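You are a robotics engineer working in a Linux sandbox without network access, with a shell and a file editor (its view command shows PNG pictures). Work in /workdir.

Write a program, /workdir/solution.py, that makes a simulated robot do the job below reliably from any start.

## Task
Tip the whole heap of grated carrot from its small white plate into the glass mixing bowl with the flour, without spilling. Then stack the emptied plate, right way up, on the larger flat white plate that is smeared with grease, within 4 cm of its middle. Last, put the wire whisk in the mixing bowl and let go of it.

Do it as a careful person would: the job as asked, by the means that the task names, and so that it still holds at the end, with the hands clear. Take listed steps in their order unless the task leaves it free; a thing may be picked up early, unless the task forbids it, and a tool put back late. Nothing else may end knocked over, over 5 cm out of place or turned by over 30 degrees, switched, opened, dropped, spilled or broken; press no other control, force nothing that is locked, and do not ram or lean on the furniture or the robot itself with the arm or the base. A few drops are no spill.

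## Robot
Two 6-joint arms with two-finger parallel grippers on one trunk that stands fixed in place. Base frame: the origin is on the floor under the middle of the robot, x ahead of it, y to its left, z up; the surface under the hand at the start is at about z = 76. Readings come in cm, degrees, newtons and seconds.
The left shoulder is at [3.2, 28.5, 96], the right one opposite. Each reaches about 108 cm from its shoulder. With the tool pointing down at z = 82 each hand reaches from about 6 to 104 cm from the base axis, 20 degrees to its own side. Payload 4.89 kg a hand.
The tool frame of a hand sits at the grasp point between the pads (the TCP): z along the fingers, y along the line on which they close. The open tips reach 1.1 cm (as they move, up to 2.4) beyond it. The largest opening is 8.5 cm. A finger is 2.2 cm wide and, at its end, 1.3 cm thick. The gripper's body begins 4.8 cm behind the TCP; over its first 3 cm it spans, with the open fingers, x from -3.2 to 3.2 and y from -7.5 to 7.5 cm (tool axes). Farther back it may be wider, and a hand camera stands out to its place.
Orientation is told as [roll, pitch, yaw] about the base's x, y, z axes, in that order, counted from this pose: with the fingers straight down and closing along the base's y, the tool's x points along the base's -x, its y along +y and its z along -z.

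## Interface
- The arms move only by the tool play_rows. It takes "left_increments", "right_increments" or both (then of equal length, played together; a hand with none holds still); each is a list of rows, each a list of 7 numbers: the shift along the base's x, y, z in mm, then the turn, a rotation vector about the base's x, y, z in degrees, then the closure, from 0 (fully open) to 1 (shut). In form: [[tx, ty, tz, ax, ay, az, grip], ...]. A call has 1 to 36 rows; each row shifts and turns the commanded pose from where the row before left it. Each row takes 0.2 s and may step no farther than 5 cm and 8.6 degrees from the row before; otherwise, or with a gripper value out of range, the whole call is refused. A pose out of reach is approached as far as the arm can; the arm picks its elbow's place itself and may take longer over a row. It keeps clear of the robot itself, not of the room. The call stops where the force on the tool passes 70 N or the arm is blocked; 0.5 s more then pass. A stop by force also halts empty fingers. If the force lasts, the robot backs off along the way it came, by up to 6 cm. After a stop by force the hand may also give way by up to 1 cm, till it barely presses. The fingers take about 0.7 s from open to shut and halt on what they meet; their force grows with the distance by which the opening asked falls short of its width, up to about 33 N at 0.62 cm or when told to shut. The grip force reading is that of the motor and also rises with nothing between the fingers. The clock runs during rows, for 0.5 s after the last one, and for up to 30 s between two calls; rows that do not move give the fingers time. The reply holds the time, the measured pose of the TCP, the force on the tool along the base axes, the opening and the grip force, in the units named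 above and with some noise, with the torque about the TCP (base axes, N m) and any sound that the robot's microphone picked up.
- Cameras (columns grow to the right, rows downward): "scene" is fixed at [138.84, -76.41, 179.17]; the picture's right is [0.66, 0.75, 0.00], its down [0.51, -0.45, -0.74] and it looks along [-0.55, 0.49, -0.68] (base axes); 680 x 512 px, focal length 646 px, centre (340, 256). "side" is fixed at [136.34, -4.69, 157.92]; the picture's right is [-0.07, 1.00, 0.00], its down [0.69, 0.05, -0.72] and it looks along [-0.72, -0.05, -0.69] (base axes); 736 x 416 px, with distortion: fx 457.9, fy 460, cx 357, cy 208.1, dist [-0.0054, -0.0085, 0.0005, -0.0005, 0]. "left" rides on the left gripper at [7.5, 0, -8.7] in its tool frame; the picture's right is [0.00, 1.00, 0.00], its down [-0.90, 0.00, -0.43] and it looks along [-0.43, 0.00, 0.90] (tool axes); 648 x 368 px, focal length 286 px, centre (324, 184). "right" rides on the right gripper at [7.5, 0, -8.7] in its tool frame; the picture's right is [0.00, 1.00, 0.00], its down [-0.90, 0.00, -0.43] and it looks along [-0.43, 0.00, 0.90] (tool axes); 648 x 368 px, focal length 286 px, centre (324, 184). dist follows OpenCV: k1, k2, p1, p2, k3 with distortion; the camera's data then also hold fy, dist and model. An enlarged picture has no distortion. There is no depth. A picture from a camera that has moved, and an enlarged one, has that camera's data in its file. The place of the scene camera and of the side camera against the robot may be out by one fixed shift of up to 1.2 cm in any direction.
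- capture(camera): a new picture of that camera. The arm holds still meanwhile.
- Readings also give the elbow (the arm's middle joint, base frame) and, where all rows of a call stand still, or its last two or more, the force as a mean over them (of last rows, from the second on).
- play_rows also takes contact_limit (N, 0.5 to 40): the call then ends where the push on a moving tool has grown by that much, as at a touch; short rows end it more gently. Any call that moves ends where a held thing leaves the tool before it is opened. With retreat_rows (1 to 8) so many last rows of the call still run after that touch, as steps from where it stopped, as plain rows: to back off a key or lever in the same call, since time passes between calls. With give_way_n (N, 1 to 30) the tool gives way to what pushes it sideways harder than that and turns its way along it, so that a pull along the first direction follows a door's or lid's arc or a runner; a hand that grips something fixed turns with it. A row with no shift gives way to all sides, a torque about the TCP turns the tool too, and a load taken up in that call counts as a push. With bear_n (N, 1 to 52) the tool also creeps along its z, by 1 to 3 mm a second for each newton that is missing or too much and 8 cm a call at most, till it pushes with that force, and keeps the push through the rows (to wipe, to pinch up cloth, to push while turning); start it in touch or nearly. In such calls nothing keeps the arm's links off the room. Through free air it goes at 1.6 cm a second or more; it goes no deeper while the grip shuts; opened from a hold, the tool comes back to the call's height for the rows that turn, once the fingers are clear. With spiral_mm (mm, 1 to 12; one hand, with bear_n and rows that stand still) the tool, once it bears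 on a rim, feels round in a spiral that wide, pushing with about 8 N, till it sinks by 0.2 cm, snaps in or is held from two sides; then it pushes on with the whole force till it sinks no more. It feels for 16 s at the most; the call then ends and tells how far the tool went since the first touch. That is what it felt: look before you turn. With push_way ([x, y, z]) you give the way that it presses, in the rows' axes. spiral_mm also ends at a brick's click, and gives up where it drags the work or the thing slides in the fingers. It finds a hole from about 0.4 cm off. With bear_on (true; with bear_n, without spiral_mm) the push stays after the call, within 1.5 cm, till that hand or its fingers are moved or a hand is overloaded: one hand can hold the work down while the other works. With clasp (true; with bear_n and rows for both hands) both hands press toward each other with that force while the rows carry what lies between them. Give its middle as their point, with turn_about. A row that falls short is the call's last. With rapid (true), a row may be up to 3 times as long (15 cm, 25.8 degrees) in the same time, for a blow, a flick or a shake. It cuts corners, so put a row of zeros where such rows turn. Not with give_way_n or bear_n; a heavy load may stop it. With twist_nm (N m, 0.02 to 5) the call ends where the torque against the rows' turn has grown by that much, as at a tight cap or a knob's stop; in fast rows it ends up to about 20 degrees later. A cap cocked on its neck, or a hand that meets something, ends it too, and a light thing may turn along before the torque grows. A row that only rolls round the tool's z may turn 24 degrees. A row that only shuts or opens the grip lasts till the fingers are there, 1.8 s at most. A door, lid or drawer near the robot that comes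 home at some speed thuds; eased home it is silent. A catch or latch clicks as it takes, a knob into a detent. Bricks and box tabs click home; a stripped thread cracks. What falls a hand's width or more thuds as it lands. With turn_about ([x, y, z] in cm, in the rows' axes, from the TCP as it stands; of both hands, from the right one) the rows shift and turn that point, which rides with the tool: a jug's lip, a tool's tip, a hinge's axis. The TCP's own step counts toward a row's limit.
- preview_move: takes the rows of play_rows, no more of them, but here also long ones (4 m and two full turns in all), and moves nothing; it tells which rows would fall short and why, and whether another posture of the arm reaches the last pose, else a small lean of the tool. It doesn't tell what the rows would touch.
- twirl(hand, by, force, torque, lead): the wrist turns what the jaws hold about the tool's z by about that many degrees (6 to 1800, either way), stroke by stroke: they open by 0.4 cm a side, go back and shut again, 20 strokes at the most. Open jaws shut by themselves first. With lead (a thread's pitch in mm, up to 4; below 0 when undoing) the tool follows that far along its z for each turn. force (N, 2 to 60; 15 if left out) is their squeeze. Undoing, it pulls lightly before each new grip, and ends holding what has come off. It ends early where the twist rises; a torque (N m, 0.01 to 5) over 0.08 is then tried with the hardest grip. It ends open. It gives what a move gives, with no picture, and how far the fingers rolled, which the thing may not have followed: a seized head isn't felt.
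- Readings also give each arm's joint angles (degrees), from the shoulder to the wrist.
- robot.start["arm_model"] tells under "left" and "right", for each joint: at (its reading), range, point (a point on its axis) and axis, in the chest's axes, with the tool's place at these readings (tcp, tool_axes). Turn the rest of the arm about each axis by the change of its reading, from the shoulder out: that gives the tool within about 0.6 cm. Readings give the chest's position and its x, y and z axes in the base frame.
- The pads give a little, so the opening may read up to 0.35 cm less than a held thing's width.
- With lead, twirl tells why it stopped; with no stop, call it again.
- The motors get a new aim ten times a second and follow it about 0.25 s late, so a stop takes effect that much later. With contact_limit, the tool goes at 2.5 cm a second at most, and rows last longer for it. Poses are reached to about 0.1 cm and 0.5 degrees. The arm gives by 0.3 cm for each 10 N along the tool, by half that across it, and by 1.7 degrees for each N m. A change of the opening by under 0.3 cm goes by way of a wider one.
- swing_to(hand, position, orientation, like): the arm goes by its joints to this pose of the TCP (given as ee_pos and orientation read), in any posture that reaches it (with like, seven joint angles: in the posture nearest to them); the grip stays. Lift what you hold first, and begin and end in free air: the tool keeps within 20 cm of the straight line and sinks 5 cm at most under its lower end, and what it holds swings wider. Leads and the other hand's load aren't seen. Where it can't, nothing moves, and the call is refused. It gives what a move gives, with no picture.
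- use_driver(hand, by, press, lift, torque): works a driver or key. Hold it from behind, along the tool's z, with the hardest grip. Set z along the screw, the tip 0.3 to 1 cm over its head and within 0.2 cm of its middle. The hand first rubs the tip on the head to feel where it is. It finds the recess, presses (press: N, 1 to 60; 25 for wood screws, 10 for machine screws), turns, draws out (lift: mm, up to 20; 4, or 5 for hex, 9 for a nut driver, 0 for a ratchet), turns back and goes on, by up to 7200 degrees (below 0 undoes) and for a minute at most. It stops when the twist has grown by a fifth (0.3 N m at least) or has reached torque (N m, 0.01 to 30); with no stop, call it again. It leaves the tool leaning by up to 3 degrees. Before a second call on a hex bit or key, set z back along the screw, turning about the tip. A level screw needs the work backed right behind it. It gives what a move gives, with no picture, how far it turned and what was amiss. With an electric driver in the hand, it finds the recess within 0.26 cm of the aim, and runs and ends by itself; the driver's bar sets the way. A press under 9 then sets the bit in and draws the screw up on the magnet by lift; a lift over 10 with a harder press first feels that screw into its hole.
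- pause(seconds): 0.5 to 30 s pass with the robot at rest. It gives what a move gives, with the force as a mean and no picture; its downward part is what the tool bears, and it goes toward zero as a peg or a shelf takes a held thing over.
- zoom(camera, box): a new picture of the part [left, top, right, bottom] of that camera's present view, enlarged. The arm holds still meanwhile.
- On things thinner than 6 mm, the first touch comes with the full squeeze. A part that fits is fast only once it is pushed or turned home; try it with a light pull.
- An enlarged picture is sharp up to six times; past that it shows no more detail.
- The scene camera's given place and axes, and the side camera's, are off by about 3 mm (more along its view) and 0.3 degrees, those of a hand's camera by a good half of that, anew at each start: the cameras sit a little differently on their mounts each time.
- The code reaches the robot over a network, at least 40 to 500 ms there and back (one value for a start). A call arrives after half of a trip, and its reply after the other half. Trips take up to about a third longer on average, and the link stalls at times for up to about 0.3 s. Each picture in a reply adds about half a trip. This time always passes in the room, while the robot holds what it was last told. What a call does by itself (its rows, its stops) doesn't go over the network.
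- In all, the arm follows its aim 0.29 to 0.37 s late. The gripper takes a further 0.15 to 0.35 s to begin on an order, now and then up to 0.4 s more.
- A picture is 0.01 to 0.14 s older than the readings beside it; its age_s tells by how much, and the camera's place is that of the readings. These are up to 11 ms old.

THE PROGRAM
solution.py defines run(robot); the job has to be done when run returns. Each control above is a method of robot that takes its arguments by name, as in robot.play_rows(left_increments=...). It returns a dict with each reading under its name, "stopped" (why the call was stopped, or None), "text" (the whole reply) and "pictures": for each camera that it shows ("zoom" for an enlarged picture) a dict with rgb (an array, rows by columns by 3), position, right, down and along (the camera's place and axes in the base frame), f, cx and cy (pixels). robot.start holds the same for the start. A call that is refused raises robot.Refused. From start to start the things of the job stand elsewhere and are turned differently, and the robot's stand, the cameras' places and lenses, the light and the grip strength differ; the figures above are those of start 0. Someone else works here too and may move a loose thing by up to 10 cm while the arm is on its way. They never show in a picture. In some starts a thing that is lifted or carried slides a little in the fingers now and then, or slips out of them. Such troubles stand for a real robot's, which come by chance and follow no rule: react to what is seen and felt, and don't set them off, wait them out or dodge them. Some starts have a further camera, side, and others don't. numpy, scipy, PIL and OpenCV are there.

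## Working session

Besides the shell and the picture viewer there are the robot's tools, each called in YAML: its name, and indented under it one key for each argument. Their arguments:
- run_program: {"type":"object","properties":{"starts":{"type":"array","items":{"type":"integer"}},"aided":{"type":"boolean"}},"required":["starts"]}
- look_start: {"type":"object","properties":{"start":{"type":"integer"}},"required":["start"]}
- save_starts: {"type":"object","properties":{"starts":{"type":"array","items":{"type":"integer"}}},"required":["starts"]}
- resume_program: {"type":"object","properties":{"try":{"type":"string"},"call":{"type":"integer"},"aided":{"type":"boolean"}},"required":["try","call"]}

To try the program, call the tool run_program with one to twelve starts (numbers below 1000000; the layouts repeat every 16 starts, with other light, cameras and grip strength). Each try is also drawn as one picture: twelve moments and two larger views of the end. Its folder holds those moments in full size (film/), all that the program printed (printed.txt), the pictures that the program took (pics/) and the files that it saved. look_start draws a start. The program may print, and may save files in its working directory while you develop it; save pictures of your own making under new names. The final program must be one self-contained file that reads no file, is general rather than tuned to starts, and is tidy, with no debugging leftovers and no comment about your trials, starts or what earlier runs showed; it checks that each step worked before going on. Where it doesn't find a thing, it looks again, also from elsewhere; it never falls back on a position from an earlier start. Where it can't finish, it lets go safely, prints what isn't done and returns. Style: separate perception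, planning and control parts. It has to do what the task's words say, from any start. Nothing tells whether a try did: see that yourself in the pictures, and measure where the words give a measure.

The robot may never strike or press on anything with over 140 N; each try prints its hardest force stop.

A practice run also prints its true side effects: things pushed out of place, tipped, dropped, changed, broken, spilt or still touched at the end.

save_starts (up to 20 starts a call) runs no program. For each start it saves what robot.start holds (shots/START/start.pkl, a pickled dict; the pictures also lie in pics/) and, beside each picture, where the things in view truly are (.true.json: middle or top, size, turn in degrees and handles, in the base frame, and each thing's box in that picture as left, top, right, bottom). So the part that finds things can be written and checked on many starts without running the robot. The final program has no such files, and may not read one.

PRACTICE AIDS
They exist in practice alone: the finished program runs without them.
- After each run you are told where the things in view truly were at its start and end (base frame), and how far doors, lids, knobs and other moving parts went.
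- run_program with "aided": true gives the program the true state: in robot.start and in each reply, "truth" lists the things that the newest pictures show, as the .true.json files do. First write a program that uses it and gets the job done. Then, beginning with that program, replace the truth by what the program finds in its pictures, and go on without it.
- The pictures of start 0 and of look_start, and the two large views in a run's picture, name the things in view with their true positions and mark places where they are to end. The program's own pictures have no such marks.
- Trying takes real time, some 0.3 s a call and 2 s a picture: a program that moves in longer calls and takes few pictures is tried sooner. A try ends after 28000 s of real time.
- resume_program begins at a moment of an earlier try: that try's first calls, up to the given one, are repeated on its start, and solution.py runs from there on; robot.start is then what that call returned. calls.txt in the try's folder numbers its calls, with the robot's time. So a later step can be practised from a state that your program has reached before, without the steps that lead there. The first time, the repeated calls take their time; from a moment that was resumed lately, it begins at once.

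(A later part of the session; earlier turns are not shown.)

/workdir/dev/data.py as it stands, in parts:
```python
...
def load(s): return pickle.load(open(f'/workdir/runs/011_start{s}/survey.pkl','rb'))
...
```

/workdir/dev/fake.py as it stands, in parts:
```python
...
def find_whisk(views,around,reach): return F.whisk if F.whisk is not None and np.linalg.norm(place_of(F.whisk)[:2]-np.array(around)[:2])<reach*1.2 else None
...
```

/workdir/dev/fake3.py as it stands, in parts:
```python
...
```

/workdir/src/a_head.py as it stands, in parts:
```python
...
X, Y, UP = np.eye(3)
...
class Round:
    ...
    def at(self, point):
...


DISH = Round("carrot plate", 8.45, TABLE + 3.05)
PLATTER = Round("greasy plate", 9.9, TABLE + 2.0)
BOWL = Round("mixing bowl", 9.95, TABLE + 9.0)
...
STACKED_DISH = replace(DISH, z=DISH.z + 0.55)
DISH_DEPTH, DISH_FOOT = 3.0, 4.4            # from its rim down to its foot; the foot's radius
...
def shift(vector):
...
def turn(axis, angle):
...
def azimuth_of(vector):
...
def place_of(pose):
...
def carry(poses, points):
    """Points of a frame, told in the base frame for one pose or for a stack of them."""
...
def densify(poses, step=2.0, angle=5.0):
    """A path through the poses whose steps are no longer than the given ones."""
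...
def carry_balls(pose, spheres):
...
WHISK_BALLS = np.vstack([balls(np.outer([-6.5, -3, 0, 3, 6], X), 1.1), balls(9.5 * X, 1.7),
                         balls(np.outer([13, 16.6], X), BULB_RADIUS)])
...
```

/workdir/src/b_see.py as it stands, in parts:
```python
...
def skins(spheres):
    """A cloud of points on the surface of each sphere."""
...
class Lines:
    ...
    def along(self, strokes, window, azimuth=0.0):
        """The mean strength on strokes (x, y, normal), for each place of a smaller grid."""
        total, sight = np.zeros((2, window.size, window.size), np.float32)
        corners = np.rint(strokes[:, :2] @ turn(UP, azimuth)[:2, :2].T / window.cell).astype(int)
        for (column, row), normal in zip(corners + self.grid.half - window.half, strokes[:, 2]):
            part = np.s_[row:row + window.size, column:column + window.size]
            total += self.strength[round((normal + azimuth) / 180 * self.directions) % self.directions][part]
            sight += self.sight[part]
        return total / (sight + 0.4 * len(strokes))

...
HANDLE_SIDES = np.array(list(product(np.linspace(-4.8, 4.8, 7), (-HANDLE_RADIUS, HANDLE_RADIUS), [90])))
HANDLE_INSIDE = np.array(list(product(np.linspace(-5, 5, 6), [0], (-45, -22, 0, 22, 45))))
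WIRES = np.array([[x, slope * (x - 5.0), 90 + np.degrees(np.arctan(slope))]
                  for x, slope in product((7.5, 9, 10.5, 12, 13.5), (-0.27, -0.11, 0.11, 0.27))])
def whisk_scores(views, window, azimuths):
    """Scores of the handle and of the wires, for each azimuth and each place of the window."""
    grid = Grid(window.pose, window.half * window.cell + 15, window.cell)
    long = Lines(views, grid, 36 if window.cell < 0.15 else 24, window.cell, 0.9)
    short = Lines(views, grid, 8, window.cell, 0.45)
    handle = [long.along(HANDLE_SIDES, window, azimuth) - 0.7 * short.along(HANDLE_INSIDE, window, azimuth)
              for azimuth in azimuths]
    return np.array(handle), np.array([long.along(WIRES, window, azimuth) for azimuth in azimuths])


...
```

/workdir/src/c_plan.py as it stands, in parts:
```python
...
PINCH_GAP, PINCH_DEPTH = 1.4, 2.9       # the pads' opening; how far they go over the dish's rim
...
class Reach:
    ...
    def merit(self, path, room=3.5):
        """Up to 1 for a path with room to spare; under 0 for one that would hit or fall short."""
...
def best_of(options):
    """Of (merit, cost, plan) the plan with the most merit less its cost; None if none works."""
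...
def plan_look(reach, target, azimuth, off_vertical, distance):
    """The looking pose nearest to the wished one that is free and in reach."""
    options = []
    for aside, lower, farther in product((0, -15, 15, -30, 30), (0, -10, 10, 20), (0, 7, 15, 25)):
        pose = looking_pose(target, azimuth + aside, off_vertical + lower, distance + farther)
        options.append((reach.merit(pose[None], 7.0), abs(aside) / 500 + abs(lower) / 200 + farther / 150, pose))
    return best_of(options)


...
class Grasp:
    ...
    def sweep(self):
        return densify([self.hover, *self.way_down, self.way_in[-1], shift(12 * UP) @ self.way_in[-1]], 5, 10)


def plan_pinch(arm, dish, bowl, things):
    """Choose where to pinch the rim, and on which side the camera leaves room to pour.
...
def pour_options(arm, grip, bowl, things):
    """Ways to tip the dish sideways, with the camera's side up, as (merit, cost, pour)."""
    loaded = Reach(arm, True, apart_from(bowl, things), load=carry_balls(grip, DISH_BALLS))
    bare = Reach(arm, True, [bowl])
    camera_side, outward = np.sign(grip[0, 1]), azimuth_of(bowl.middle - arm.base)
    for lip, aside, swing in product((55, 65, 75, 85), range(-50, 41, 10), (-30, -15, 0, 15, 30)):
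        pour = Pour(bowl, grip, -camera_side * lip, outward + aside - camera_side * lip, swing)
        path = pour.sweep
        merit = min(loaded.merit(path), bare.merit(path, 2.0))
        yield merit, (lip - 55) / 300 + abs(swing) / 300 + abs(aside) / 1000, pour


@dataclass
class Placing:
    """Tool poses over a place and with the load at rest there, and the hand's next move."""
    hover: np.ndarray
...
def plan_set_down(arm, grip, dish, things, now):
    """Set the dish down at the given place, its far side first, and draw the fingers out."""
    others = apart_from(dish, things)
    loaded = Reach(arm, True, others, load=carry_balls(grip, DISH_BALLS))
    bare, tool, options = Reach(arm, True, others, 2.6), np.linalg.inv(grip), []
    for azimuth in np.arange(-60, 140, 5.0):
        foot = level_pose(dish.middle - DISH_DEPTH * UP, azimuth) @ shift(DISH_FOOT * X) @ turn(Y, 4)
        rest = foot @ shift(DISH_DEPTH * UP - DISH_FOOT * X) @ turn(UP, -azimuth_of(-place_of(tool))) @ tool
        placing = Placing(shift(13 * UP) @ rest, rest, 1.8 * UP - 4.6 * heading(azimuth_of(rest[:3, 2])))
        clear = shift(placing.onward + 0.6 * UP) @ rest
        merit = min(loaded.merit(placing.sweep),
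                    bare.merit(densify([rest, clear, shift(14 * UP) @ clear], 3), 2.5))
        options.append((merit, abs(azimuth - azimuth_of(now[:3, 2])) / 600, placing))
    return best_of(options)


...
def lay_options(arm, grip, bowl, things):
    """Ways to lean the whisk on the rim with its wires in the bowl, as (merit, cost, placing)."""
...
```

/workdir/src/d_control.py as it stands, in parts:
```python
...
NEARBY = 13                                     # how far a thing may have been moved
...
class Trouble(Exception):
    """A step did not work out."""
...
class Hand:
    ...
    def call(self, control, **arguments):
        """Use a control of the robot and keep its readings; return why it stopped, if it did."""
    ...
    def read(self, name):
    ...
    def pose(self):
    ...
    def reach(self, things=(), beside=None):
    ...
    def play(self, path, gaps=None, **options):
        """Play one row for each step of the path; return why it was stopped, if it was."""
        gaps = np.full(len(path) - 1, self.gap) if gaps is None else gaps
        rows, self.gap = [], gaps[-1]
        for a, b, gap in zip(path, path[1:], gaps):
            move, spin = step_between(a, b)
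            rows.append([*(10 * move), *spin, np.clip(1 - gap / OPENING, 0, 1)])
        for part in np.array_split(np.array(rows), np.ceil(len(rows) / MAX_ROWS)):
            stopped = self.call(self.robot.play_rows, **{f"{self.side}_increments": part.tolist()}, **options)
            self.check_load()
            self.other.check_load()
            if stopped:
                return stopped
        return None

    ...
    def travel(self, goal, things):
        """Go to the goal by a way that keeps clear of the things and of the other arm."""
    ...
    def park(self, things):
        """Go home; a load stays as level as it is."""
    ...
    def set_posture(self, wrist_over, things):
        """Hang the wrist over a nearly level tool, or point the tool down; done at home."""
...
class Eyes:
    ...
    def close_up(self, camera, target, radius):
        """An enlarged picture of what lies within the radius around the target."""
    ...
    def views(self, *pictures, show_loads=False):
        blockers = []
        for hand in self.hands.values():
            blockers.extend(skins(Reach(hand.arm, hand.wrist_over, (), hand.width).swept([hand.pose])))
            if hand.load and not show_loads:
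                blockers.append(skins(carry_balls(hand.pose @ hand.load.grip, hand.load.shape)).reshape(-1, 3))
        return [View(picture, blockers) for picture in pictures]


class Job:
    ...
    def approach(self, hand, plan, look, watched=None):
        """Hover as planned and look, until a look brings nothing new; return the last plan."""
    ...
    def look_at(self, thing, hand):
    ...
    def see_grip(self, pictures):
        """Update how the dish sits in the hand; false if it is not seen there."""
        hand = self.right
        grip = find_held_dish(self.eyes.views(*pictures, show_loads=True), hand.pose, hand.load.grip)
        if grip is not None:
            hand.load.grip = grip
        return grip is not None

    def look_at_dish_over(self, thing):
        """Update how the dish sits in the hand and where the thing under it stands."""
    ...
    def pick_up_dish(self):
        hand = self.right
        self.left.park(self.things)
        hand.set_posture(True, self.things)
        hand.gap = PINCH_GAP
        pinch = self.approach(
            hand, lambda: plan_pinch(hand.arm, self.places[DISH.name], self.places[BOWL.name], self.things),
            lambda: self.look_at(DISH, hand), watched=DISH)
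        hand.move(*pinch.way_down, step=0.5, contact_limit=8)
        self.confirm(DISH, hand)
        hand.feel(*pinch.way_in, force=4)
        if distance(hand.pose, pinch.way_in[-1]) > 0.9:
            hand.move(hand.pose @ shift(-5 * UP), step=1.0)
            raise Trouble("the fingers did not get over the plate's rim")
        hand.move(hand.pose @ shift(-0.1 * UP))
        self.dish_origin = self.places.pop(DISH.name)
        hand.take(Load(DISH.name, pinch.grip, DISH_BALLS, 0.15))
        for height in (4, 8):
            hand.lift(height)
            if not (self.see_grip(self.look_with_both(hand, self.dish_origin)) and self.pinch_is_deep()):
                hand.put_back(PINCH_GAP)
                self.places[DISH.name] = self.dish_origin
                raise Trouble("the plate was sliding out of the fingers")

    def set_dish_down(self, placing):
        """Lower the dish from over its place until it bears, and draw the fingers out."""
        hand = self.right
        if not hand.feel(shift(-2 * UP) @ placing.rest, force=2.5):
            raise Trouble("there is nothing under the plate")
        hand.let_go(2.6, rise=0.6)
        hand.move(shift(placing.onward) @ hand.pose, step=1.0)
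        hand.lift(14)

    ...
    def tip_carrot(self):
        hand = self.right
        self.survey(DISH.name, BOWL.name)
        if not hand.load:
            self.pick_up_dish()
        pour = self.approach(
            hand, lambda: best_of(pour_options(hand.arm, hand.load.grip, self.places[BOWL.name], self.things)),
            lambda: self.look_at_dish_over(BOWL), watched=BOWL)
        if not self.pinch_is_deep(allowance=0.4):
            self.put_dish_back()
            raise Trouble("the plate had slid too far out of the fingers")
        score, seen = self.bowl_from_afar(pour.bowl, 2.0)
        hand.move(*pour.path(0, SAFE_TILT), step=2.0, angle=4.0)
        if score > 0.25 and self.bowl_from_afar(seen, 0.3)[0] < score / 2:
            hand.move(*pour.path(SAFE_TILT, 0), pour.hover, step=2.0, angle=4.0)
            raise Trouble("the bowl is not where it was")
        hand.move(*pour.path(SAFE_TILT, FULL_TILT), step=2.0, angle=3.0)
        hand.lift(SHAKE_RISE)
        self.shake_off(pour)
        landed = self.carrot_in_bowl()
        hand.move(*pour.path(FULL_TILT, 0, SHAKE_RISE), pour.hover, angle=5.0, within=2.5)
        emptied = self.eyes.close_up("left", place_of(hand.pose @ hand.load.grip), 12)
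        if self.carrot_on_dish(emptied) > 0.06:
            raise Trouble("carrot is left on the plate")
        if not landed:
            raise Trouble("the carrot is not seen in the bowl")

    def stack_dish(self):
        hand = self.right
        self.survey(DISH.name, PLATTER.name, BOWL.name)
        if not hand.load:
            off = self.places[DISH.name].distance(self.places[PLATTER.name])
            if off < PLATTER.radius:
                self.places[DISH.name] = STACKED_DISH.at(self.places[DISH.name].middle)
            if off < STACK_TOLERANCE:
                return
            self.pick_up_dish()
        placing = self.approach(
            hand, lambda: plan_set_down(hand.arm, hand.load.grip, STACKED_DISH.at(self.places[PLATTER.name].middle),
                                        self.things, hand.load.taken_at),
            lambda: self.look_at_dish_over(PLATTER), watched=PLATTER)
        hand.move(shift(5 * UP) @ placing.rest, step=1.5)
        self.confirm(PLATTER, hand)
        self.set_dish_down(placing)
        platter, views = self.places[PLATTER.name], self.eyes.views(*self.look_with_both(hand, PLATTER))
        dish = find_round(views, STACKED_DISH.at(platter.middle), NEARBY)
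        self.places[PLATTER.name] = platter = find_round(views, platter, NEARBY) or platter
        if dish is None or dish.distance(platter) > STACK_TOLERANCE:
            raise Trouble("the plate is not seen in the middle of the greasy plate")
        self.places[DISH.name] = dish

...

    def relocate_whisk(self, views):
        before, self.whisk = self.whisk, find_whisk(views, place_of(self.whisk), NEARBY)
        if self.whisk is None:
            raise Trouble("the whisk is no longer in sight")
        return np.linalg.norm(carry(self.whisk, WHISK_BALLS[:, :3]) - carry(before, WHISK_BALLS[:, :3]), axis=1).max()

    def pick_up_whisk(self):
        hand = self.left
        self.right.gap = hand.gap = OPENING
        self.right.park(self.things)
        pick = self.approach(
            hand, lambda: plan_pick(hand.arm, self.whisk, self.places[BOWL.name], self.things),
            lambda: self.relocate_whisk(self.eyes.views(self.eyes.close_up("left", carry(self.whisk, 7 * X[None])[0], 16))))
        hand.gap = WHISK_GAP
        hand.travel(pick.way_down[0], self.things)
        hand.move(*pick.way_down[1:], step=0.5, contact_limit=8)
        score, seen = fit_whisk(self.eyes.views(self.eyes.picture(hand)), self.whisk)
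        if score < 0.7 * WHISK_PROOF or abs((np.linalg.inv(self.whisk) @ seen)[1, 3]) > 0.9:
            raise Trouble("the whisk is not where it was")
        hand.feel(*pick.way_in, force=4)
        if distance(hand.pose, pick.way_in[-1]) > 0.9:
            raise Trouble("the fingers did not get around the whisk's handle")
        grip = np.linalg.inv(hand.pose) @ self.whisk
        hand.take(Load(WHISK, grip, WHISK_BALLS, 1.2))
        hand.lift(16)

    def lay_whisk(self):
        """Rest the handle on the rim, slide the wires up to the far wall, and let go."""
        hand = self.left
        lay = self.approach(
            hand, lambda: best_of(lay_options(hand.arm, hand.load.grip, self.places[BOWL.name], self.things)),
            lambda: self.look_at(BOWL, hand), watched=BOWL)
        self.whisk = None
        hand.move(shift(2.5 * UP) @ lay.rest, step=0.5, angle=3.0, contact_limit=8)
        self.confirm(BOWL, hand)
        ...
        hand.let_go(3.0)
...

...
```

```bash
cd /workdir && mkdir -p old/src3 && cp src/* old/src3/ && python3 - <<'EOF'
import re
def sub(path, old, new):
    s = open(path).read()
    assert s.count(old) == 1, (path, old, s.count(old))
    open(path, 'w').write(s.replace(old, new))

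sub('src/b_see.py',
'''            part = np.s_[row:row + window.size, column:column + window.size]
            total += self.strength[round((normal + azimuth) / 180 * self.directions) % self.directions][part]
''',
'''            part = np.s_[row:row + window.size, column:column + window.size]
            direction = round((normal + azimuth) / 180 * self.directions) % self.directions
            total += self.strength[direction][part]
''')
sub('src/c_plan.py',
'''        options.append((reach.merit(pose[None], 7.0), abs(aside) / 500 + abs(lower) / 200 + farther / 150, pose))
''',
'''        cost = abs(aside) / 500 + abs(lower) / 200 + farther / 150
        options.append((reach.merit(pose[None], 7.0), cost, pose))
''')
sub('src/c_plan.py',
'''        return densify([self.hover, *self.way_down, self.way_in[-1], shift(12 * UP) @ self.way_in[-1]], 5, 10)
''',
'''        grasp = self.way_in[-1]
        return densify([self.hover, *self.way_down, grasp, shift(12 * UP) @ grasp], 5, 10)
''')
sub('src/d_control.py',
'''            stopped = self.call(self.robot.play_rows, **{f"{self.side}_increments": part.tolist()}, **options)
''',
'''            options[f"{self.side}_increments"] = part.tolist()
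            stopped = self.call(self.robot.play_rows, **options)
''')
sub('src/d_control.py',
'''                blockers.append(skins(carry_balls(hand.pose @ hand.load.grip, hand.load.shape)).reshape(-1, 3))
''',
'''                load = carry_balls(hand.pose @ hand.load.grip, hand.load.shape)
                blockers.append(skins(load).reshape(-1, 3))
''')
sub('src/d_control.py',
'''        pour = self.approach(
            hand, lambda: best_of(pour_options(hand.arm, hand.load.grip, self.places[BOWL.name], self.things)),
            lambda: self.look_at_dish_over(BOWL), watched=BOWL)
''',
'''        pour = self.approach(
            hand, lambda: plan_pour(hand.arm, hand.load.grip, self.places[BOWL.name], self.things),
            lambda: self.look_at_dish_over(BOWL), watched=BOWL)
''')
sub('src/c_plan.py',
'''        yield merit, (lip - 55) / 300 + abs(swing) / 300 + abs(aside) / 1000, pour
''',
'''        yield merit, (lip - 55) / 300 + abs(swing) / 300 + abs(aside) / 1000, pour


def plan_pour(arm, grip, bowl, things):
    return best_of(pour_options(arm, grip, bowl, things))
''')
s = open('src/c_plan.py').read()
s += '''

def plan_lay(arm, grip, bowl, things):
    return best_of(lay_options(arm, grip, bowl, things))
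'''
open('src/c_plan.py', 'w').write(s)
sub('src/d_control.py',
'''            hand, lambda: best_of(lay_options(hand.arm, hand.load.grip, self.places[BOWL.name], self.things)),
''',
'''            hand, lambda: plan_lay(hand.arm, hand.load.grip, self.places[BOWL.name], self.things),
''')
sub('src/d_control.py',
'''        placing = self.approach(
            hand, lambda: plan_set_down(hand.arm, hand.load.grip, STACKED_DISH.at(self.places[PLATTER.name].middle),
                                        self.things, hand.load.taken_at),
            lambda: self.look_at_dish_over(PLATTER), watched=PLATTER)
''',
'''        placing = self.approach(
            hand, lambda: self.plan_dish_at(STACKED_DISH.at(self.places[PLATTER.name].middle)),
            lambda: self.look_at_dish_over(PLATTER), watched=PLATTER)
''')
sub('src/d_control.py',
'''    def set_dish_down(self, placing):
''',
'''    def plan_dish_at(self, dish):
        hand = self.right
        return plan_set_down(hand.arm, hand.load.grip, dish, self.things, hand.load.taken_at)

    def set_dish_down(self, placing):
''')
sub('src/d_control.py',
'''        hand = self.right
        placing = plan_set_down(hand.arm, hand.load.grip, self.dish_origin, self.things, hand.load.taken_at)
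        if placing is None:
            raise Trouble("there is no room to put the plate back")
        hand.travel(placing.hover, self.things)
''',
'''        placing = self.plan_dish_at(self.dish_origin)
        if placing is None:
            raise Trouble("there is no room to put the plate back")
        self.right.travel(placing.hover, self.things)
''')
sub('src/d_control.py',
'''    def relocate_whisk(self, views):
        before, self.whisk = self.whisk, find_whisk(views, place_of(self.whisk), NEARBY)
        if self.whisk is None:
            raise Trouble("the whisk is no longer in sight")
        return np.linalg.norm(carry(self.whisk, WHISK_BALLS[:, :3]) - carry(before, WHISK_BALLS[:, :3]), axis=1).max()
''',
'''    def look_at_whisk(self):
        """Update the whisk's pose on the table; return how far any part of it moved."""
        before, parts = self.whisk, WHISK_BALLS[:, :3]
        views = self.eyes.views(self.eyes.close_up("left", place_of(before @ shift(7 * X)), 16))
        self.whisk = find_whisk(views, place_of(before), NEARBY)
        if self.whisk is None:
            raise Trouble("the whisk is no longer in sight")
        return np.linalg.norm(carry(self.whisk, parts) - carry(before, parts), axis=1).max()
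''')
sub('src/d_control.py',
'''            lambda: self.relocate_whisk(self.eyes.views(self.eyes.close_up("left", carry(self.whisk, 7 * X[None])[0], 16))))
''',
'''            self.look_at_whisk)
''')
EOF
cat src/a_head.py src/b_see.py src/c_plan.py src/d_control.py > solution.py; awk 'length>106{print FILENAME":"FNR": "length}' src/*; grep -n "relocate_whisk" -r dev src | head; cat dev/fake.py
```

```text
src/b_see.py:219: 107
src/c_plan.py:243: 108
src/d_control.py:367: 108
"""Kinematic stand-in for the robot, with perception replaced by a true world; for planning tests."""
import pickle,sys,time
for f in ('a_head','b_see','c_plan','d_control'): exec(open(f'/workdir/src/{f}.py').read())
np.set_printoptions(precision=1,suppress=True,linewidth=200)
class Refused(Exception): pass
class Fake:
    Refused=Refused
    def __init__(s,start,world,whisk,events=()):
        s.start=start; s.world=world; s.whisk=whisk; s.events=list(events); s.job=None; s.calls=0; s.rows=0
        s.H={}
        for h in('left','right'):
            P=shift(start[h+'_ee_pos']); P[:3,:3]=Rotation.from_euler('xyz',start[h+'_orientation'],degrees=True).as_matrix()
            s.H[h]=dict(pose=P@TOOL_DOWN,over=False,w=8.5,held=None,K=Kinematics(start,h))
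        s.worst={}; s.inbowl=False
    def reply(s,stopped=None):
        r={'stopped':stopped}
        for h,H in s.H.items():
            r[h+'_ee_pos']=place_of(H['pose']).tolist(); r[h+'_orientation']=Rotation.from_matrix((H['pose']@TOOL_DOWN)[:3,:3]).as_euler('xyz',degrees=True).tolist()
            r[h+'_width']=H['w']; r[h+'_joint angles']=np.insert(H['K'].solve(H['pose'][None],H['over'])[0][0],2,0).tolist()
        return r
    def note(s,k,v):
        if v<s.worst.get(k,(1e9,))[0]: s.worst[k]=(round(float(v),1),[f.function for f in __import__('inspect').stack(0)[3:8] if f.function not in('call','play','move')][:3])
    def play_rows(s,left_increments=None,right_increments=None,contact_limit=None,rapid=False):
        h='left' if left_increments else 'right'; rows=np.array(left_increments or right_increments); H=s.H[h]; O=s.H['left' if h=='right' else 'right']; s.calls+=1
        k=3 if rapid else 1
        assert len(rows)<=36 and np.linalg.norm(rows[:,:3],axis=1).max()<=50*k and np.linalg.norm(rows[:,3:6],axis=1).max()<=8.6*k,rows
        other=Reach(O['K'],O['over'],(),O['w']).swept([O['pose']]); path=[]; stopped=None
        for n,r in enumerate(rows):
            s.rows+=1
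            P=H['pose'].copy(); P[:3,:3]=Rotation.from_rotvec(r[3:6],degrees=True).as_matrix()@P[:3,:3]; P[:3,3]+=r[:3]/10
            H['pose']=P; path.append(P); gap=8.5*(1-r[6])
            if gap<0.05 and H['held'] is None and H['w']>0.1:
                if h=='right' and DISH.name in s.world and np.linalg.norm(place_of(P)-s.world[DISH.name].middle)<10: H['held']=('dish',np.linalg.inv(P)@level_pose(s.world.pop(DISH.name).middle,0))
                if h=='left' and s.whisk is not None and np.linalg.norm(place_of(P)-place_of(s.whisk))<4: H['held']=('whisk',np.linalg.inv(P)@s.whisk); s.whisk=None
            if H['held']:
                w={'dish':0.35,'whisk':1.85}[H['held'][0]]
                if gap>w+0.1: s.drop(H)
                else: gap=w
            H['w']=gap
            for e in list(s.events):
                if e(s,h,H): s.events.remove(e)
            if contact_limit in(2.5,1.5) and H['held']:
                D=P@H['held'][1]
                if H['held'][0]=='dish' and D[2,3]<79.7 and r[2]<0: stopped='touch'; break
                if H['held'][0]=='whisk' and n>22: stopped='touch'; break
            if H['w']==0 and getattr(s,'slipped',0): s.slipped=0; stopped='left the tool'; break
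        path=np.array(path); s.note('slack',H['K'].solve(path,H['over'])[1].min()); s.note('arms',Reach(H['K'],H['over'],(),H['w'],beside=other).clearance(path)+ARM_GAP)
        s.note('obst',Reach(H['K'],H['over'],[t for n,t in s.world.items() if n in('mug','white bowl','bottle')],H['w'],carry_balls(H['held'][1],DISH_BALLS if H['held'][0]=='dish' else WHISK_BALLS) if H['held'] else None).clearance(path))
        return s.reply(stopped)
    def drop(s,H):
        D=H['pose']@H['held'][1]
        if H['held'][0]=='dish': s.world[DISH.name]=DISH.at(place_of(D))
        elif BOWL.at(carry(D,15*X[None])[0]).distance(s.world[BOWL.name])<8: s.inbowl=True
        else: s.whisk=lying_whisk(place_of(D),azimuth_of(D[:3,0]))
        H['held']=None
    def swing_to(s,hand,position,orientation,like):
        P=shift(position); P[:3,:3]=Rotation.from_euler('xyz',orientation,degrees=True).as_matrix(); s.H[hand].update(pose=P@TOOL_DOWN,over=like[5]<0); return s.reply()
    def pause(s,seconds): return s.reply()
    def capture(s,camera): return {'pictures':{camera:None}}
    def zoom(s,camera,box): assert box[2]-box[0]>20 and box[3]-box[1]>20; return {'pictures':{'zoom':None}}
F=None
Eyes.views=lambda self,*p,**k:[None]*len(p)
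def find_round(views,thing,reach,*a):
    t=F.world.get(thing.name); return thing.at(t.middle) if t and t.distance(thing)<reach*1.2 else None
def find_whisk(views,around,reach): return F.whisk if F.whisk is not None and np.linalg.norm(place_of(F.whisk)[:2]-np.array(around)[:2])<reach*1.2 else None
def fit_whisk(views,w):
    if w[2,3]>80: return (0.5*F.inbowl,w)
    return (0.5*(F.whisk is not None and np.linalg.norm(place_of(F.whisk)-place_of(w))<2),w)
def find_held_dish(views,tool,grip): return getattr(F,'grip',grip)
def carrot_share(*a): return 0.03
def best_places(views,thing,reach,cell): t=F.world[thing.name]; return [(0.4*(t.distance(thing)<=reach),t)]
def trial(st,dx,dy,plat,events=(),tag=''):
    global F
    o=lambda M,x,y: M.at((x+dx,y+dy))
    W={t.name:t for t in [o(DISH,90.9,-21.7),o(BOWL,93.3,-2.5),PLATTER.at(plat),o(OBSTACLES[0],80,-10.3),o(OBSTACLES[1],74.7,-38.7),o(OBSTACLES[2],105.2,-13.9)]}
    F=Fake(st,W,lying_whisk([73.5+dx,17.4+dy],-11),events); t=time.time(); print('##',tag,dx,dy,plat,end=' '); Job(F).run()
    print('   off %.1f'%W[DISH.name].distance(W[PLATTER.name]) if DISH.name in W else 'held',F.inbowl,F.worst,'calls',F.calls,'%ds'%(F.rows/5),'cpu %d'%(time.time()-t))
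def layout(s):
    import json,glob
    d={}
    for f in glob.glob(f'/workdir/shots/{s}/pics/*.true.json'):
        j=json.load(open(f)); j=j if isinstance(j,list) else j.get('things',j)
        for t in j: d[t['name']]=t['centre']
    b=d['glass mixing bowl']; return pickle.load(open(f'/workdir/shots/{s}/start.pkl','rb')),round(b[0]-93.3),round(b[1]+2.5),tuple(d['used side plate'][:2])
if __name__=='__main__':
    for s in map(int,sys.argv[1:]): trial(*layout(s),tag=s)
```

```bash
cd /workdir && ls dev runs | head -80; cat dev/tiles.py; df -h . | tail -1
```

```text
dev:
base.py
block.py
brief.py
data.py
dbg.py
e1.py
e2.py
e3.py
e4.py
e5.py
e6.py
e7.py
e8.py
e9.py
env.py
ev1.py
ev2.py
ev3.py
ev4.py
exp1.py
exp2.py
fake.py
fake2.py
fake3.py
fake4.py
held1.py
inbowl.py
job_aided.py
logs.py
mk.sh
mont.py
p1.py
p2.py
p3.py
shake_tail.py
strip.py
sub.py
t1.py
tail.py
tiles.py
w.py

runs:
002_start3
003_start9
004_start8
005_start8
006_start8
007_start8
008_start8
009_start8
010_start8
011_start0
011_start10
011_start11
011_start13
011_start14
011_start2
011_start4
011_start6
012_start0
012_start1
013_start10
013_start11
013_start12
013_start13
013_start2
013_start3
013_start4
013_start5
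013_start6
013_start7
013_start8
013_start9
014_start0
014_start10
014_start13
014_start6
015_start0
import glob,cv2,numpy as np,sys
tiles=[]
for d in sorted(glob.glob(f'/workdir/runs/{sys.argv[1]}_start*'),key=lambda d:int(d.split('start')[-1])):
    fs=sorted(glob.glob(d+'/pics/*.png')); names=[f.split('/')[-1] for f in fs]
    ks=[i for i in range(1,len(names)-2) if all('zoom' in n for n in names[i:i+3]) and 'right' in names[i-1] and 'right' in names[i+3]]
    tiles.append((d.split('start')[-1],fs[ks[-1]],fs[-1]))
def sheet(k,n,name):
    a=[cv2.putText(cv2.resize(cv2.imread(t[k]),(n,n),interpolation=cv2.INTER_AREA),t[0],(5,20),0,0.7,(0,0,255),2) for t in tiles]
    a+=[0*a[0]]*(-len(a)%4); cv2.imwrite('/workdir/tmp/'+name,np.vstack([np.hstack(a[i:i+4]) for i in range(0,len(a),4)]))
sheet(1,300,'left.png'); sheet(2,380,'end.png')
/dev/vda        252G  2.3G   79G   3% /
```

```bash
cd /workdir && python3 - <<'EOF'
def sub(path, old, new):
    s = open(path).read()
    assert s.count(old) == 1, (path, old, s.count(old))
    open(path, 'w').write(s.replace(old, new))
sub('src/b_see.py',
'''    handle = [long.along(HANDLE_SIDES, window, azimuth) - 0.7 * short.along(HANDLE_INSIDE, window, azimuth)
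              for azimuth in azimuths]
    return np.array(handle), np.array([long.along(WIRES, window, azimuth) for azimuth in azimuths])
''',
'''    sides, inside, wires = (np.array([lines.along(strokes, window, azimuth) for azimuth in azimuths])
                            for lines, strokes in ((long, HANDLE_SIDES), (short, HANDLE_INSIDE),
                                                   (long, WIRES)))
    return sides - 0.7 * inside, wires
''')
sub('src/c_plan.py',
'''        rest = foot @ shift(DISH_DEPTH * UP - DISH_FOOT * X) @ turn(UP, -azimuth_of(-place_of(tool))) @ tool
''',
'''        rim = foot @ shift(DISH_DEPTH * UP - DISH_FOOT * X)
        rest = rim @ turn(UP, -azimuth_of(-place_of(tool))) @ tool
''')
sub('src/d_control.py',
'''        pinch = self.approach(
            hand, lambda: plan_pinch(hand.arm, self.places[DISH.name], self.places[BOWL.name], self.things),
            lambda: self.look_at(DISH, hand), watched=DISH)
''',
'''        places = self.places
        pinch = self.approach(
            hand, lambda: plan_pinch(hand.arm, places[DISH.name], places[BOWL.name], self.things),
            lambda: self.look_at(DISH, hand), watched=DISH)
''')
sub('src/d_control.py',
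'''        hand = self.right
        self.left.park(self.things)
        hand.set_posture(True, self.things)
        hand.gap = PINCH_GAP
        places = self.places
''',
'''        hand, places = self.right, self.places
        self.left.park(self.things)
        hand.set_posture(True, self.things)
        hand.gap = PINCH_GAP
''')
sub('src/d_control.py','''        self.dish_origin = self.places.pop(DISH.name)
''','''        self.dish_origin = places.pop(DISH.name)
''')
sub('src/d_control.py','''                self.places[DISH.name] = self.dish_origin
                raise Trouble("the plate was sliding''','''                places[DISH.name] = self.dish_origin
                raise Trouble("the plate was sliding''')
EOF
cat src/a_head.py src/b_see.py src/c_plan.py src/d_control.py > solution.py; awk 'length>106{print FILENAME":"FNR": "length}' src/*; (python3 dev/fake.py 0 6 10 13 > tmp/f1.txt 2>&1 &) ; timeout 500 python3 dev/fake4.py 1 2>&1 | tail -30; sleep 5; cat tmp/f1.txt
```

```text
## 0 0 -5 (47.2, -23.0) The job is done.
   off 0.0 True {'slack': (17.5, ['travel', 'whisk_in_bowl', 'put_whisk']), 'arms': (6.3, ['travel', 'watch', 'approach']), 'obst': (2.2, ['feel', 'pick_up_dish', 'tip_carrot'])} calls 61 139s cpu 5
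## 6 5 5 (58.4, -12.9) The job is done.
   off 0.0 True {'slack': (11.9, ['tip_carrot', 'persist', 'run']), 'arms': (8.0, ['travel', 'whisk_in_bowl', 'put_whisk']), 'obst': (2.1, ['tip_carrot', 'persist', 'run'])} calls 61 138s cpu 6
## 10 -5 0 (40.5, -16.9) The job is done.
   off 0.0 True {'slack': (17.0, ['travel', 'park', 'pick_up_whisk']), 'arms': (6.1, ['travel', 'park', 'pick_up_whisk']), 'obst': (2.5, ['feel', 'pick_up_dish', 'tip_carrot'])} calls 61 140s cpu 10
## 13 0 0 (52.3, -20.2) The job is done.
   off 0.0 True {'slack': (17.5, ['travel', 'park', 'pick_up_whisk']), 'arms': (6.7, ['travel', 'approach', 'stack_dish']), 'obst': (2.2, ['feel', 'pick_up_dish', 'tip_carrot'])} calls 61 139s cpu 12
```

```bash
cd /workdir && cat dev/fake4.py | head -40; timeout 500 python3 dev/fake2.py 3 1 2>&1 | tail -30
```

```text
"""Random moves of things and swung grips."""
exec(open('/workdir/dev/fake3.py').read().split("for s in map")[0])
exec(open('/workdir/dev/fake2.py').read().split("\n",2)[2].split("C={")[0])
import io,contextlib
rng=np.random.default_rng(int(sys.argv[1])); t0=time.time(); n=0
while time.time()-t0<520:
    s=int(rng.integers(16)); Fake.swing,Fake.out=rng.choice([0,15,30]),rng.uniform(0,0.8); L=layout(s)
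    name=rng.choice([DISH.name,BOWL.name,PLATTER.name,'whisk']); d=rng.uniform(4,10)*heading(rng.uniform(0,360))[:2]
    base={DISH.name:DISH.at((90.9,-21.7)),BOWL.name:BOWL.at((93.3,-2.5)),'a':OBSTACLES[0].at((80,-10.3)),'b':OBSTACLES[1].at((74.7,-38.7)),'c':OBSTACLES[2].at((105.2,-13.9)),'e':Round('e',2.5,0,80.4,2.1),'k':Round('k',11,0,110,15)}
    if name in base:
        m=base[name].at(base[name].middle[:2]+d)
        if any(m.distance(o)<m.radius+o.radius for k,o in base.items() if k!=name): continue
    if name=='whisk' and d[1]<-3: continue
    ev=mover(name,'left' if name=='whisk' else 'right',35,(*d,rng.uniform(-30,30)) if name=='whisk' else tuple(d),name in(BOWL.name,PLATTER.name))
    out=io.StringIO(); n+=1
    with contextlib.redirect_stdout(out): trial(*L,events=[ev],tag=f'{s} {name} {d} swing {Fake.swing}')
    o=out.getvalue()
    if 'Trying' in o or min(F.worst[k][0] for k in F.worst)<0.5: print('\n'.join(dict.fromkeys(l[:170] for l in o.split('\n') if l and ('off' not in l or 'Trying' not in o))))
print(n,'trials')
## dish late 0 0 (50.5, -17.3) Trying to tip the carrot into the bowl: the carrot plate is not where it was.
The job is done.
   off 0.0 True {'slack': (20.2, ['travel', 'park', 'pick_up_whisk']), 'arms': (7.5, ['travel', 'watch', 'approach']), 'obst': (1.3, ['feel', 'pick_up_dish', 'tip_carrot'])} calls 72 167s cpu 19
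## bowl late 0 0 (50.5, -17.3) The job is done.
   off 0.0 True {'slack': (14.6, ['tip_carrot', 'persist', 'run']), 'arms': (6.9, ['travel', 'approach', 'stack_dish']), 'obst': (1.9, ['tip_carrot', 'persist', 'run'])} calls 63 146s cpu 12
## platter 0 0 (50.5, -17.3) The job is done.
   off 0.0 True {'slack': (20.7, ['travel', 'park', 'pick_up_whisk']), 'arms': (7.5, ['travel', 'watch', 'approach']), 'obst': (2.2, ['feel', 'pick_up_dish', 'tip_carrot'])} calls 63 143s cpu 11
## whisk 0 0 (50.5, -17.3) The job is done.
   off 0.0 True {'slack': (20.2, ['travel', 'park', 'pick_up_whisk']), 'arms': (7.5, ['travel', 'watch', 'approach']), 'obst': (2.2, ['feel', 'pick_up_dish', 'tip_carrot'])} calls 62 142s cpu 16
## dish slip 0 0 (50.5, -17.3) Trying to tip the carrot into the bowl: the carrot plate slipped out of the fingers.
The job is done.
   off 0.0 True {'slack': (20.2, ['travel', 'park', 'pick_up_whisk']), 'arms': (7.5, ['travel', 'watch', 'approach']), 'obst': (2.2, ['feel', 'pick_up_dish', 'tip_carrot'])} calls 82 186s cpu 17
## dish slip way 0 0 (50.5, -17.3) Trying to stack the emptied plate: the carrot plate slipped out of the fingers.
The job is done.
   off 0.0 True {'slack': (20.8, ['tip_carrot', 'persist', 'run']), 'arms': (7.5, ['travel', 'watch', 'approach']), 'obst': (0.2, ['lift', 'pick_up_dish', 'stack_dish'])} calls 84 189s cpu 11
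## whisk slip bowl 0 0 (50.5, -17.3) Trying to put the whisk in the bowl: the whisk slipped out of the fingers.
The job is done.
   off 0.0 True {'slack': (20.2, ['travel', 'park', 'pick_up_whisk']), 'arms': (7.5, ['travel', 'watch', 'approach']), 'obst': (2.2, ['feel', 'pick_up_dish', 'tip_carrot'])} calls 59 134s cpu 14
```

run_program:
  starts: [8000,8001,8002,8003,8004,8005,8006,8007,8008,8009,8010,8011]
  aided: false

```text
start 8000: the program ran to its end; ended at 332 s after 111 calls; force stops 0; side effects: none; picture: runs/029_start8000/film.png
truly, at the start (base frame, cm): plate middle [90.9, -26.8, 77.6], turned -90.0 degrees; glass mixing bowl middle [93.3, -7.5, 80.5], turned -90.0 degrees; used side plate middle [47.2, -23.0, 77.0], turned -136.0 degrees; whisk middle [79.4, 11.2, 77.9], turned -11.0 degrees; cereal bowl middle [74.5, -43.5, 79.4], turned -90.0 degrees; mug middle [78.8, -14.0, 80.4], turned 134.0 degrees
truly, at the end (base frame, cm): plate middle [47.2, -23.4, 78.1], turned -113.0 degrees; glass mixing bowl middle [93.2, -7.5, 80.5], turned -90.0 degrees; used side plate middle [47.2, -23.0, 77.0], turned -136.0 degrees; whisk middle [88.7, -5.5, 84.4], turned -30.0 degrees; cereal bowl middle [74.5, -43.5, 79.4], turned -90.0 degrees
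The job is done.

start 8001: the program ran to its end; ended at 301 s after 112 calls; force stops 0; side effects: none; picture: runs/029_start8001/film.png
truly, at the start (base frame, cm): plate middle [90.9, -16.8, 77.6], turned -90.0 degrees; glass mixing bowl middle [93.3, 2.5, 80.5], turned -90.0 degrees; used side plate middle [47.5, -8.9, 77.0], turned 129.0 degrees; whisk middle [79.4, 21.2, 77.9], turned -11.0 degrees
truly, at the end (base frame, cm): plate middle [47.7, -9.1, 78.1], turned -93.0 degrees; glass mixing bowl middle [93.2, 2.4, 80.5], turned -90.0 degrees; used side plate middle [47.5, -8.9, 77.0], turned 129.0 degrees; whisk middle [88.4, 3.9, 84.4], turned -25.0 degrees; cereal bowl middle [74.5, -33.5, 79.4], turned -90.0 degrees
The job is done.

start 8002: the program ran to its end; ended at 293 s after 107 calls; force stops 0; side effects: none; picture: runs/029_start8002/film.png
truly, at the start (base frame, cm): plate middle [95.9, -26.8, 77.6], turned -90.0 degrees; glass mixing bowl middle [98.3, -7.5, 80.5], turned -90.0 degrees; used side plate middle [51.9, -17.1, 77.0], turned -165.0 degrees; whisk middle [84.4, 11.2, 77.9], turned -11.0 degrees
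truly, at the end (base frame, cm): plate middle [51.9, -16.9, 78.1], turned -112.0 degrees; glass mixing bowl middle [98.2, -7.6, 80.5], turned -90.0 degrees; used side plate middle [51.9, -17.1, 77.0], turned -165.0 degrees; whisk middle [93.9, -5.2, 84.1], turned -29.0 degrees; cereal bowl middle [79.5, -43.5, 79.4], turned -90.0 degrees
The job is done.

start 8003: the program ran to its end; ended at 291 s after 108 calls; force stops 0; side effects: none; picture: runs/029_start8003/film.png
truly, at the start (base frame, cm): plate middle [90.9, -21.8, 77.6], turned -90.0 degrees; glass mixing bowl middle [93.3, -2.5, 80.5], turned -90.0 degrees; used side plate middle [50.5, -17.3, 77.0], turned 15.0 degrees; whisk middle [79.4, 16.2, 77.9], turned -11.0 degrees; cereal bowl middle [74.5, -38.5, 79.4], turned -90.0 degrees
truly, at the end (base frame, cm): plate middle [50.6, -17.2, 78.1], turned -105.0 degrees; glass mixing bowl middle [93.2, -2.5, 80.5], turned -90.0 degrees; used side plate middle [50.5, -17.3, 77.0], turned 15.0 degrees; whisk middle [88.9, -0.4, 84.6], turned -27.0 degrees; cereal bowl middle [74.5, -38.5, 79.4], turned -90.0 degrees
The job is done.

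start 8004: the program ran to its end; ended at 311 s after 105 calls; force stops 0; side effects: none; picture: runs/029_start8004/film.png
truly, at the start (base frame, cm): plate middle [85.9, -16.8, 77.6], turned -90.0 degrees; glass mixing bowl middle [88.3, 2.5, 80.5], turned -90.0 degrees; used side plate middle [42.0, -9.3, 77.0], turned 175.0 degrees; whisk middle [74.4, 21.2, 77.9], turned -11.0 degrees; cereal bowl middle [69.5, -33.5, 79.4], turned -90.0 degrees
truly, at the end (base frame, cm): plate middle [43.1, -9.4, 78.1], turned -110.0 degrees; glass mixing bowl middle [88.2, 2.5, 80.5], turned -90.0 degrees; used side plate middle [42.0, -9.3, 77.0], turned 175.0 degrees; whisk middle [83.9, 4.7, 84.4], turned -26.0 degrees; cereal bowl middle [69.5, -33.5, 79.4], turned -90.0 degrees
The job is done.

start 8005: the program ran to its end; ended at 314 s after 108 calls; force stops 0; side effects: none; picture: runs/029_start8005/film.png
truly, at the start (base frame, cm): plate middle [90.9, -21.8, 77.6], turned -90.0 degrees; glass mixing bowl middle [93.3, -2.5, 80.5], turned -90.0 degrees; used side plate middle [47.6, -6.7, 77.0], turned 23.0 degrees; whisk middle [79.4, 16.2, 77.9], turned -11.0 degrees
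truly, at the end (base frame, cm): plate middle [47.6, -6.7, 78.1], turned -91.0 degrees; glass mixing bowl middle [93.2, -2.6, 80.5], turned -90.0 degrees; used side plate middle [47.6, -6.7, 77.0], turned 23.0 degrees; whisk middle [89.0, 0.0, 84.4], turned -27.0 degrees; cereal bowl middle [74.5, -38.5, 79.4], turned -90.0 degrees
The job is done.

start 8006: the program ran to its end; ended at 293 s after 111 calls; force stops 0; side effects: none; picture: runs/029_start8006/film.png
truly, at the start (base frame, cm): plate middle [95.9, -16.8, 77.6], turned -90.0 degrees; glass mixing bowl middle [98.3, 2.5, 80.5], turned -90.0 degrees; used side plate middle [58.4, -12.9, 77.0], turned -171.0 degrees; whisk middle [84.4, 21.2, 77.9], turned -11.0 degrees; cereal bowl middle [79.5, -33.5, 79.4], turned -90.0 degrees
truly, at the end (base frame, cm): plate middle [58.5, -12.7, 78.1], turned -88.0 degrees; glass mixing bowl middle [98.2, 2.5, 80.5], turned -90.0 degrees; used side plate middle [58.4, -12.9, 77.0], turned -171.0 degrees; whisk middle [93.7, 4.3, 84.4], turned -23.0 degrees; cereal bowl middle [79.5, -33.5, 79.4], turned -90.0 degrees
The job is done.

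start 8007: the program ran to its end; ended at 295 s after 111 calls; force stops 0; side effects: none; picture: runs/029_start8007/film.png
truly, at the start (base frame, cm): plate middle [90.9, -16.8, 77.6], turned -90.0 degrees; glass mixing bowl middle [93.3, 2.5, 80.5], turned -90.0 degrees; used side plate middle [48.1, -9.4, 77.0], turned -165.0 degrees; whisk middle [79.4, 21.2, 77.9], turned -11.0 degrees; striped place mat middle [79.6, 21.3, 76.1], turned -90.0 degrees
truly, at the end (base frame, cm): plate middle [48.2, -9.3, 78.1], turned -91.0 degrees; glass mixing bowl middle [93.2, 2.5, 80.5], turned -90.0 degrees; used side plate middle [48.1, -9.4, 77.0], turned -165.0 degrees; whisk middle [88.7, 4.4, 84.4], turned -25.0 degrees; cereal bowl middle [74.5, -33.5, 79.4], turned -90.0 degrees
The job is done.

start 8008: the program ran to its end; ended at 330 s after 113 calls; force stops 0; side effects: none; picture: runs/029_start8008/film.png
truly, at the start (base frame, cm): plate middle [90.9, -21.8, 77.6], turned -90.0 degrees; glass mixing bowl middle [93.3, -2.5, 80.5], turned -90.0 degrees; used side plate middle [51.3, -18.8, 77.0], turned -5.0 degrees; whisk middle [79.4, 16.2, 77.9], turned -11.0 degrees
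truly, at the end (base frame, cm): plate middle [51.4, -18.9, 78.1], turned -107.0 degrees; glass mixing bowl middle [93.2, -2.6, 80.5], turned -90.0 degrees; used side plate middle [51.3, -18.8, 77.0], turned -4.0 degrees; whisk middle [88.9, -0.2, 84.5], turned -27.0 degrees; cereal bowl middle [74.5, -38.5, 79.4], turned -90.0 degrees
The job is done.

start 8009: the program ran to its end; ended at 293 s after 111 calls; force stops 0; side effects: none; picture: runs/029_start8009/film.png
truly, at the start (base frame, cm): plate middle [90.9, -16.8, 77.6], turned -90.0 degrees; glass mixing bowl middle [93.3, 2.5, 80.5], turned -90.0 degrees; used side plate middle [51.2, 3.6, 77.0], turned 80.0 degrees; whisk middle [79.4, 21.2, 77.9], turned -11.0 degrees
truly, at the end (base frame, cm): plate middle [51.4, 3.4, 78.1], turned -91.0 degrees; glass mixing bowl middle [93.2, 2.4, 80.5], turned -90.0 degrees; used side plate middle [51.2, 3.6, 77.0], turned 80.0 degrees; whisk middle [88.8, 4.4, 84.4], turned -25.0 degrees; cereal bowl middle [74.5, -33.5, 79.4], turned -90.0 degrees
The job is done.

start 8010: the program ran to its end; ended at 439 s after 147 calls; force stops 0; side effects: none; picture: runs/029_start8010/film.png
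truly, at the start (base frame, cm): plate middle [85.9, -21.7, 77.6], turned -90.0 degrees; glass mixing bowl middle [88.3, -2.5, 80.5], turned -90.0 degrees; used side plate middle [40.5, -16.9, 77.0], turned 151.0 degrees; whisk middle [74.4, 16.2, 77.9], turned -11.0 degrees; cereal bowl middle [69.5, -38.5, 79.4], turned -90.0 degrees
truly, at the end (base frame, cm): plate middle [40.8, -17.0, 78.1], turned -120.0 degrees; glass mixing bowl middle [88.2, -2.6, 80.5], turned -90.0 degrees; used side plate middle [40.5, -16.9, 77.0], turned 151.0 degrees; whisk middle [83.9, -0.3, 84.2], turned -29.0 degrees; cereal bowl middle [69.5, -38.5, 79.4], turned -90.0 degrees
Trying to tip the carrot into the bowl: the plate was sliding out of the fingers.
Trying to put the whisk in the bowl: the whisk slipped out of the fingers.
The job is done.

start 8011: the program ran to its end; ended at 295 s after 108 calls; force stops 0; side effects: none; picture: runs/029_start8011/film.png
truly, at the start (base frame, cm): plate middle [90.9, -26.8, 77.6], turned -90.0 degrees; glass mixing bowl middle [93.3, -7.5, 80.5], turned -90.0 degrees; used side plate middle [48.4, -21.0, 77.0], turned -95.0 degrees; whisk middle [79.4, 11.2, 77.9], turned -11.0 degrees
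truly, at the end (base frame, cm): plate middle [48.4, -20.8, 78.1], turned -112.0 degrees; glass mixing bowl middle [93.2, -7.5, 80.5], turned -90.0 degrees; used side plate middle [48.4, -21.0, 77.0], turned -95.0 degrees; whisk middle [88.6, -5.6, 84.3], turned -30.0 degrees; cereal bowl middle [74.5, -43.5, 79.4], turned -90.0 degrees
The job is done.
```

```bash
cd /workdir && ls runs/029_start8000 runs/029_start8000/film && ls runs/029_start8000/pics | grep png | tr '\n' ' ' && tail -5 runs/029_start8000/calls.txt | cut -c1-200
```

```text
runs/029_start8000:
calls.txt
film
film.png
pics
printed.txt
solution.py

runs/029_start8000/film:
00_0s.png
01_18s.png
02_60s.png
03_83s.png
04_105s.png
05_129s.png
06_158s.png
07_184s.png
08_218s.png
09_260s.png
10_290s.png
11_332s.png
000_left.png 000_right.png 000_scene.png 000_side.png 002_right.png 005_left.png 007_right.png 010_left.png 012_right.png 015_left.png 024_right.png 025_zoom.png 031_right.png 032_zoom.png 039_right.png 040_zoom.png 043_right.png 044_zoom.png 048_right.png 049_zoom.png 053_zoom.png 059_right.png 061_zoom.png 063_right.png 064_zoom.png 067_right.png 068_zoom.png 071_right.png 072_zoom.png 073_right.png 074_zoom.png 077_zoom.png 081_right.png 082_zoom.png 086_right.png 087_zoom.png 092_right.png 093_zoom.png 099_right.png 100_zoom.png 104_zoom.png 109_left.png 118_left.png 119_zoom.png 124_left.png 125_zoom.png 135_left.png 137_zoom.png 107 322.2 s play_rows
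108 322.5 s capture
109 322.9 s zoom
110 327.8 s play_rows
111 331.6 s play_rows
```

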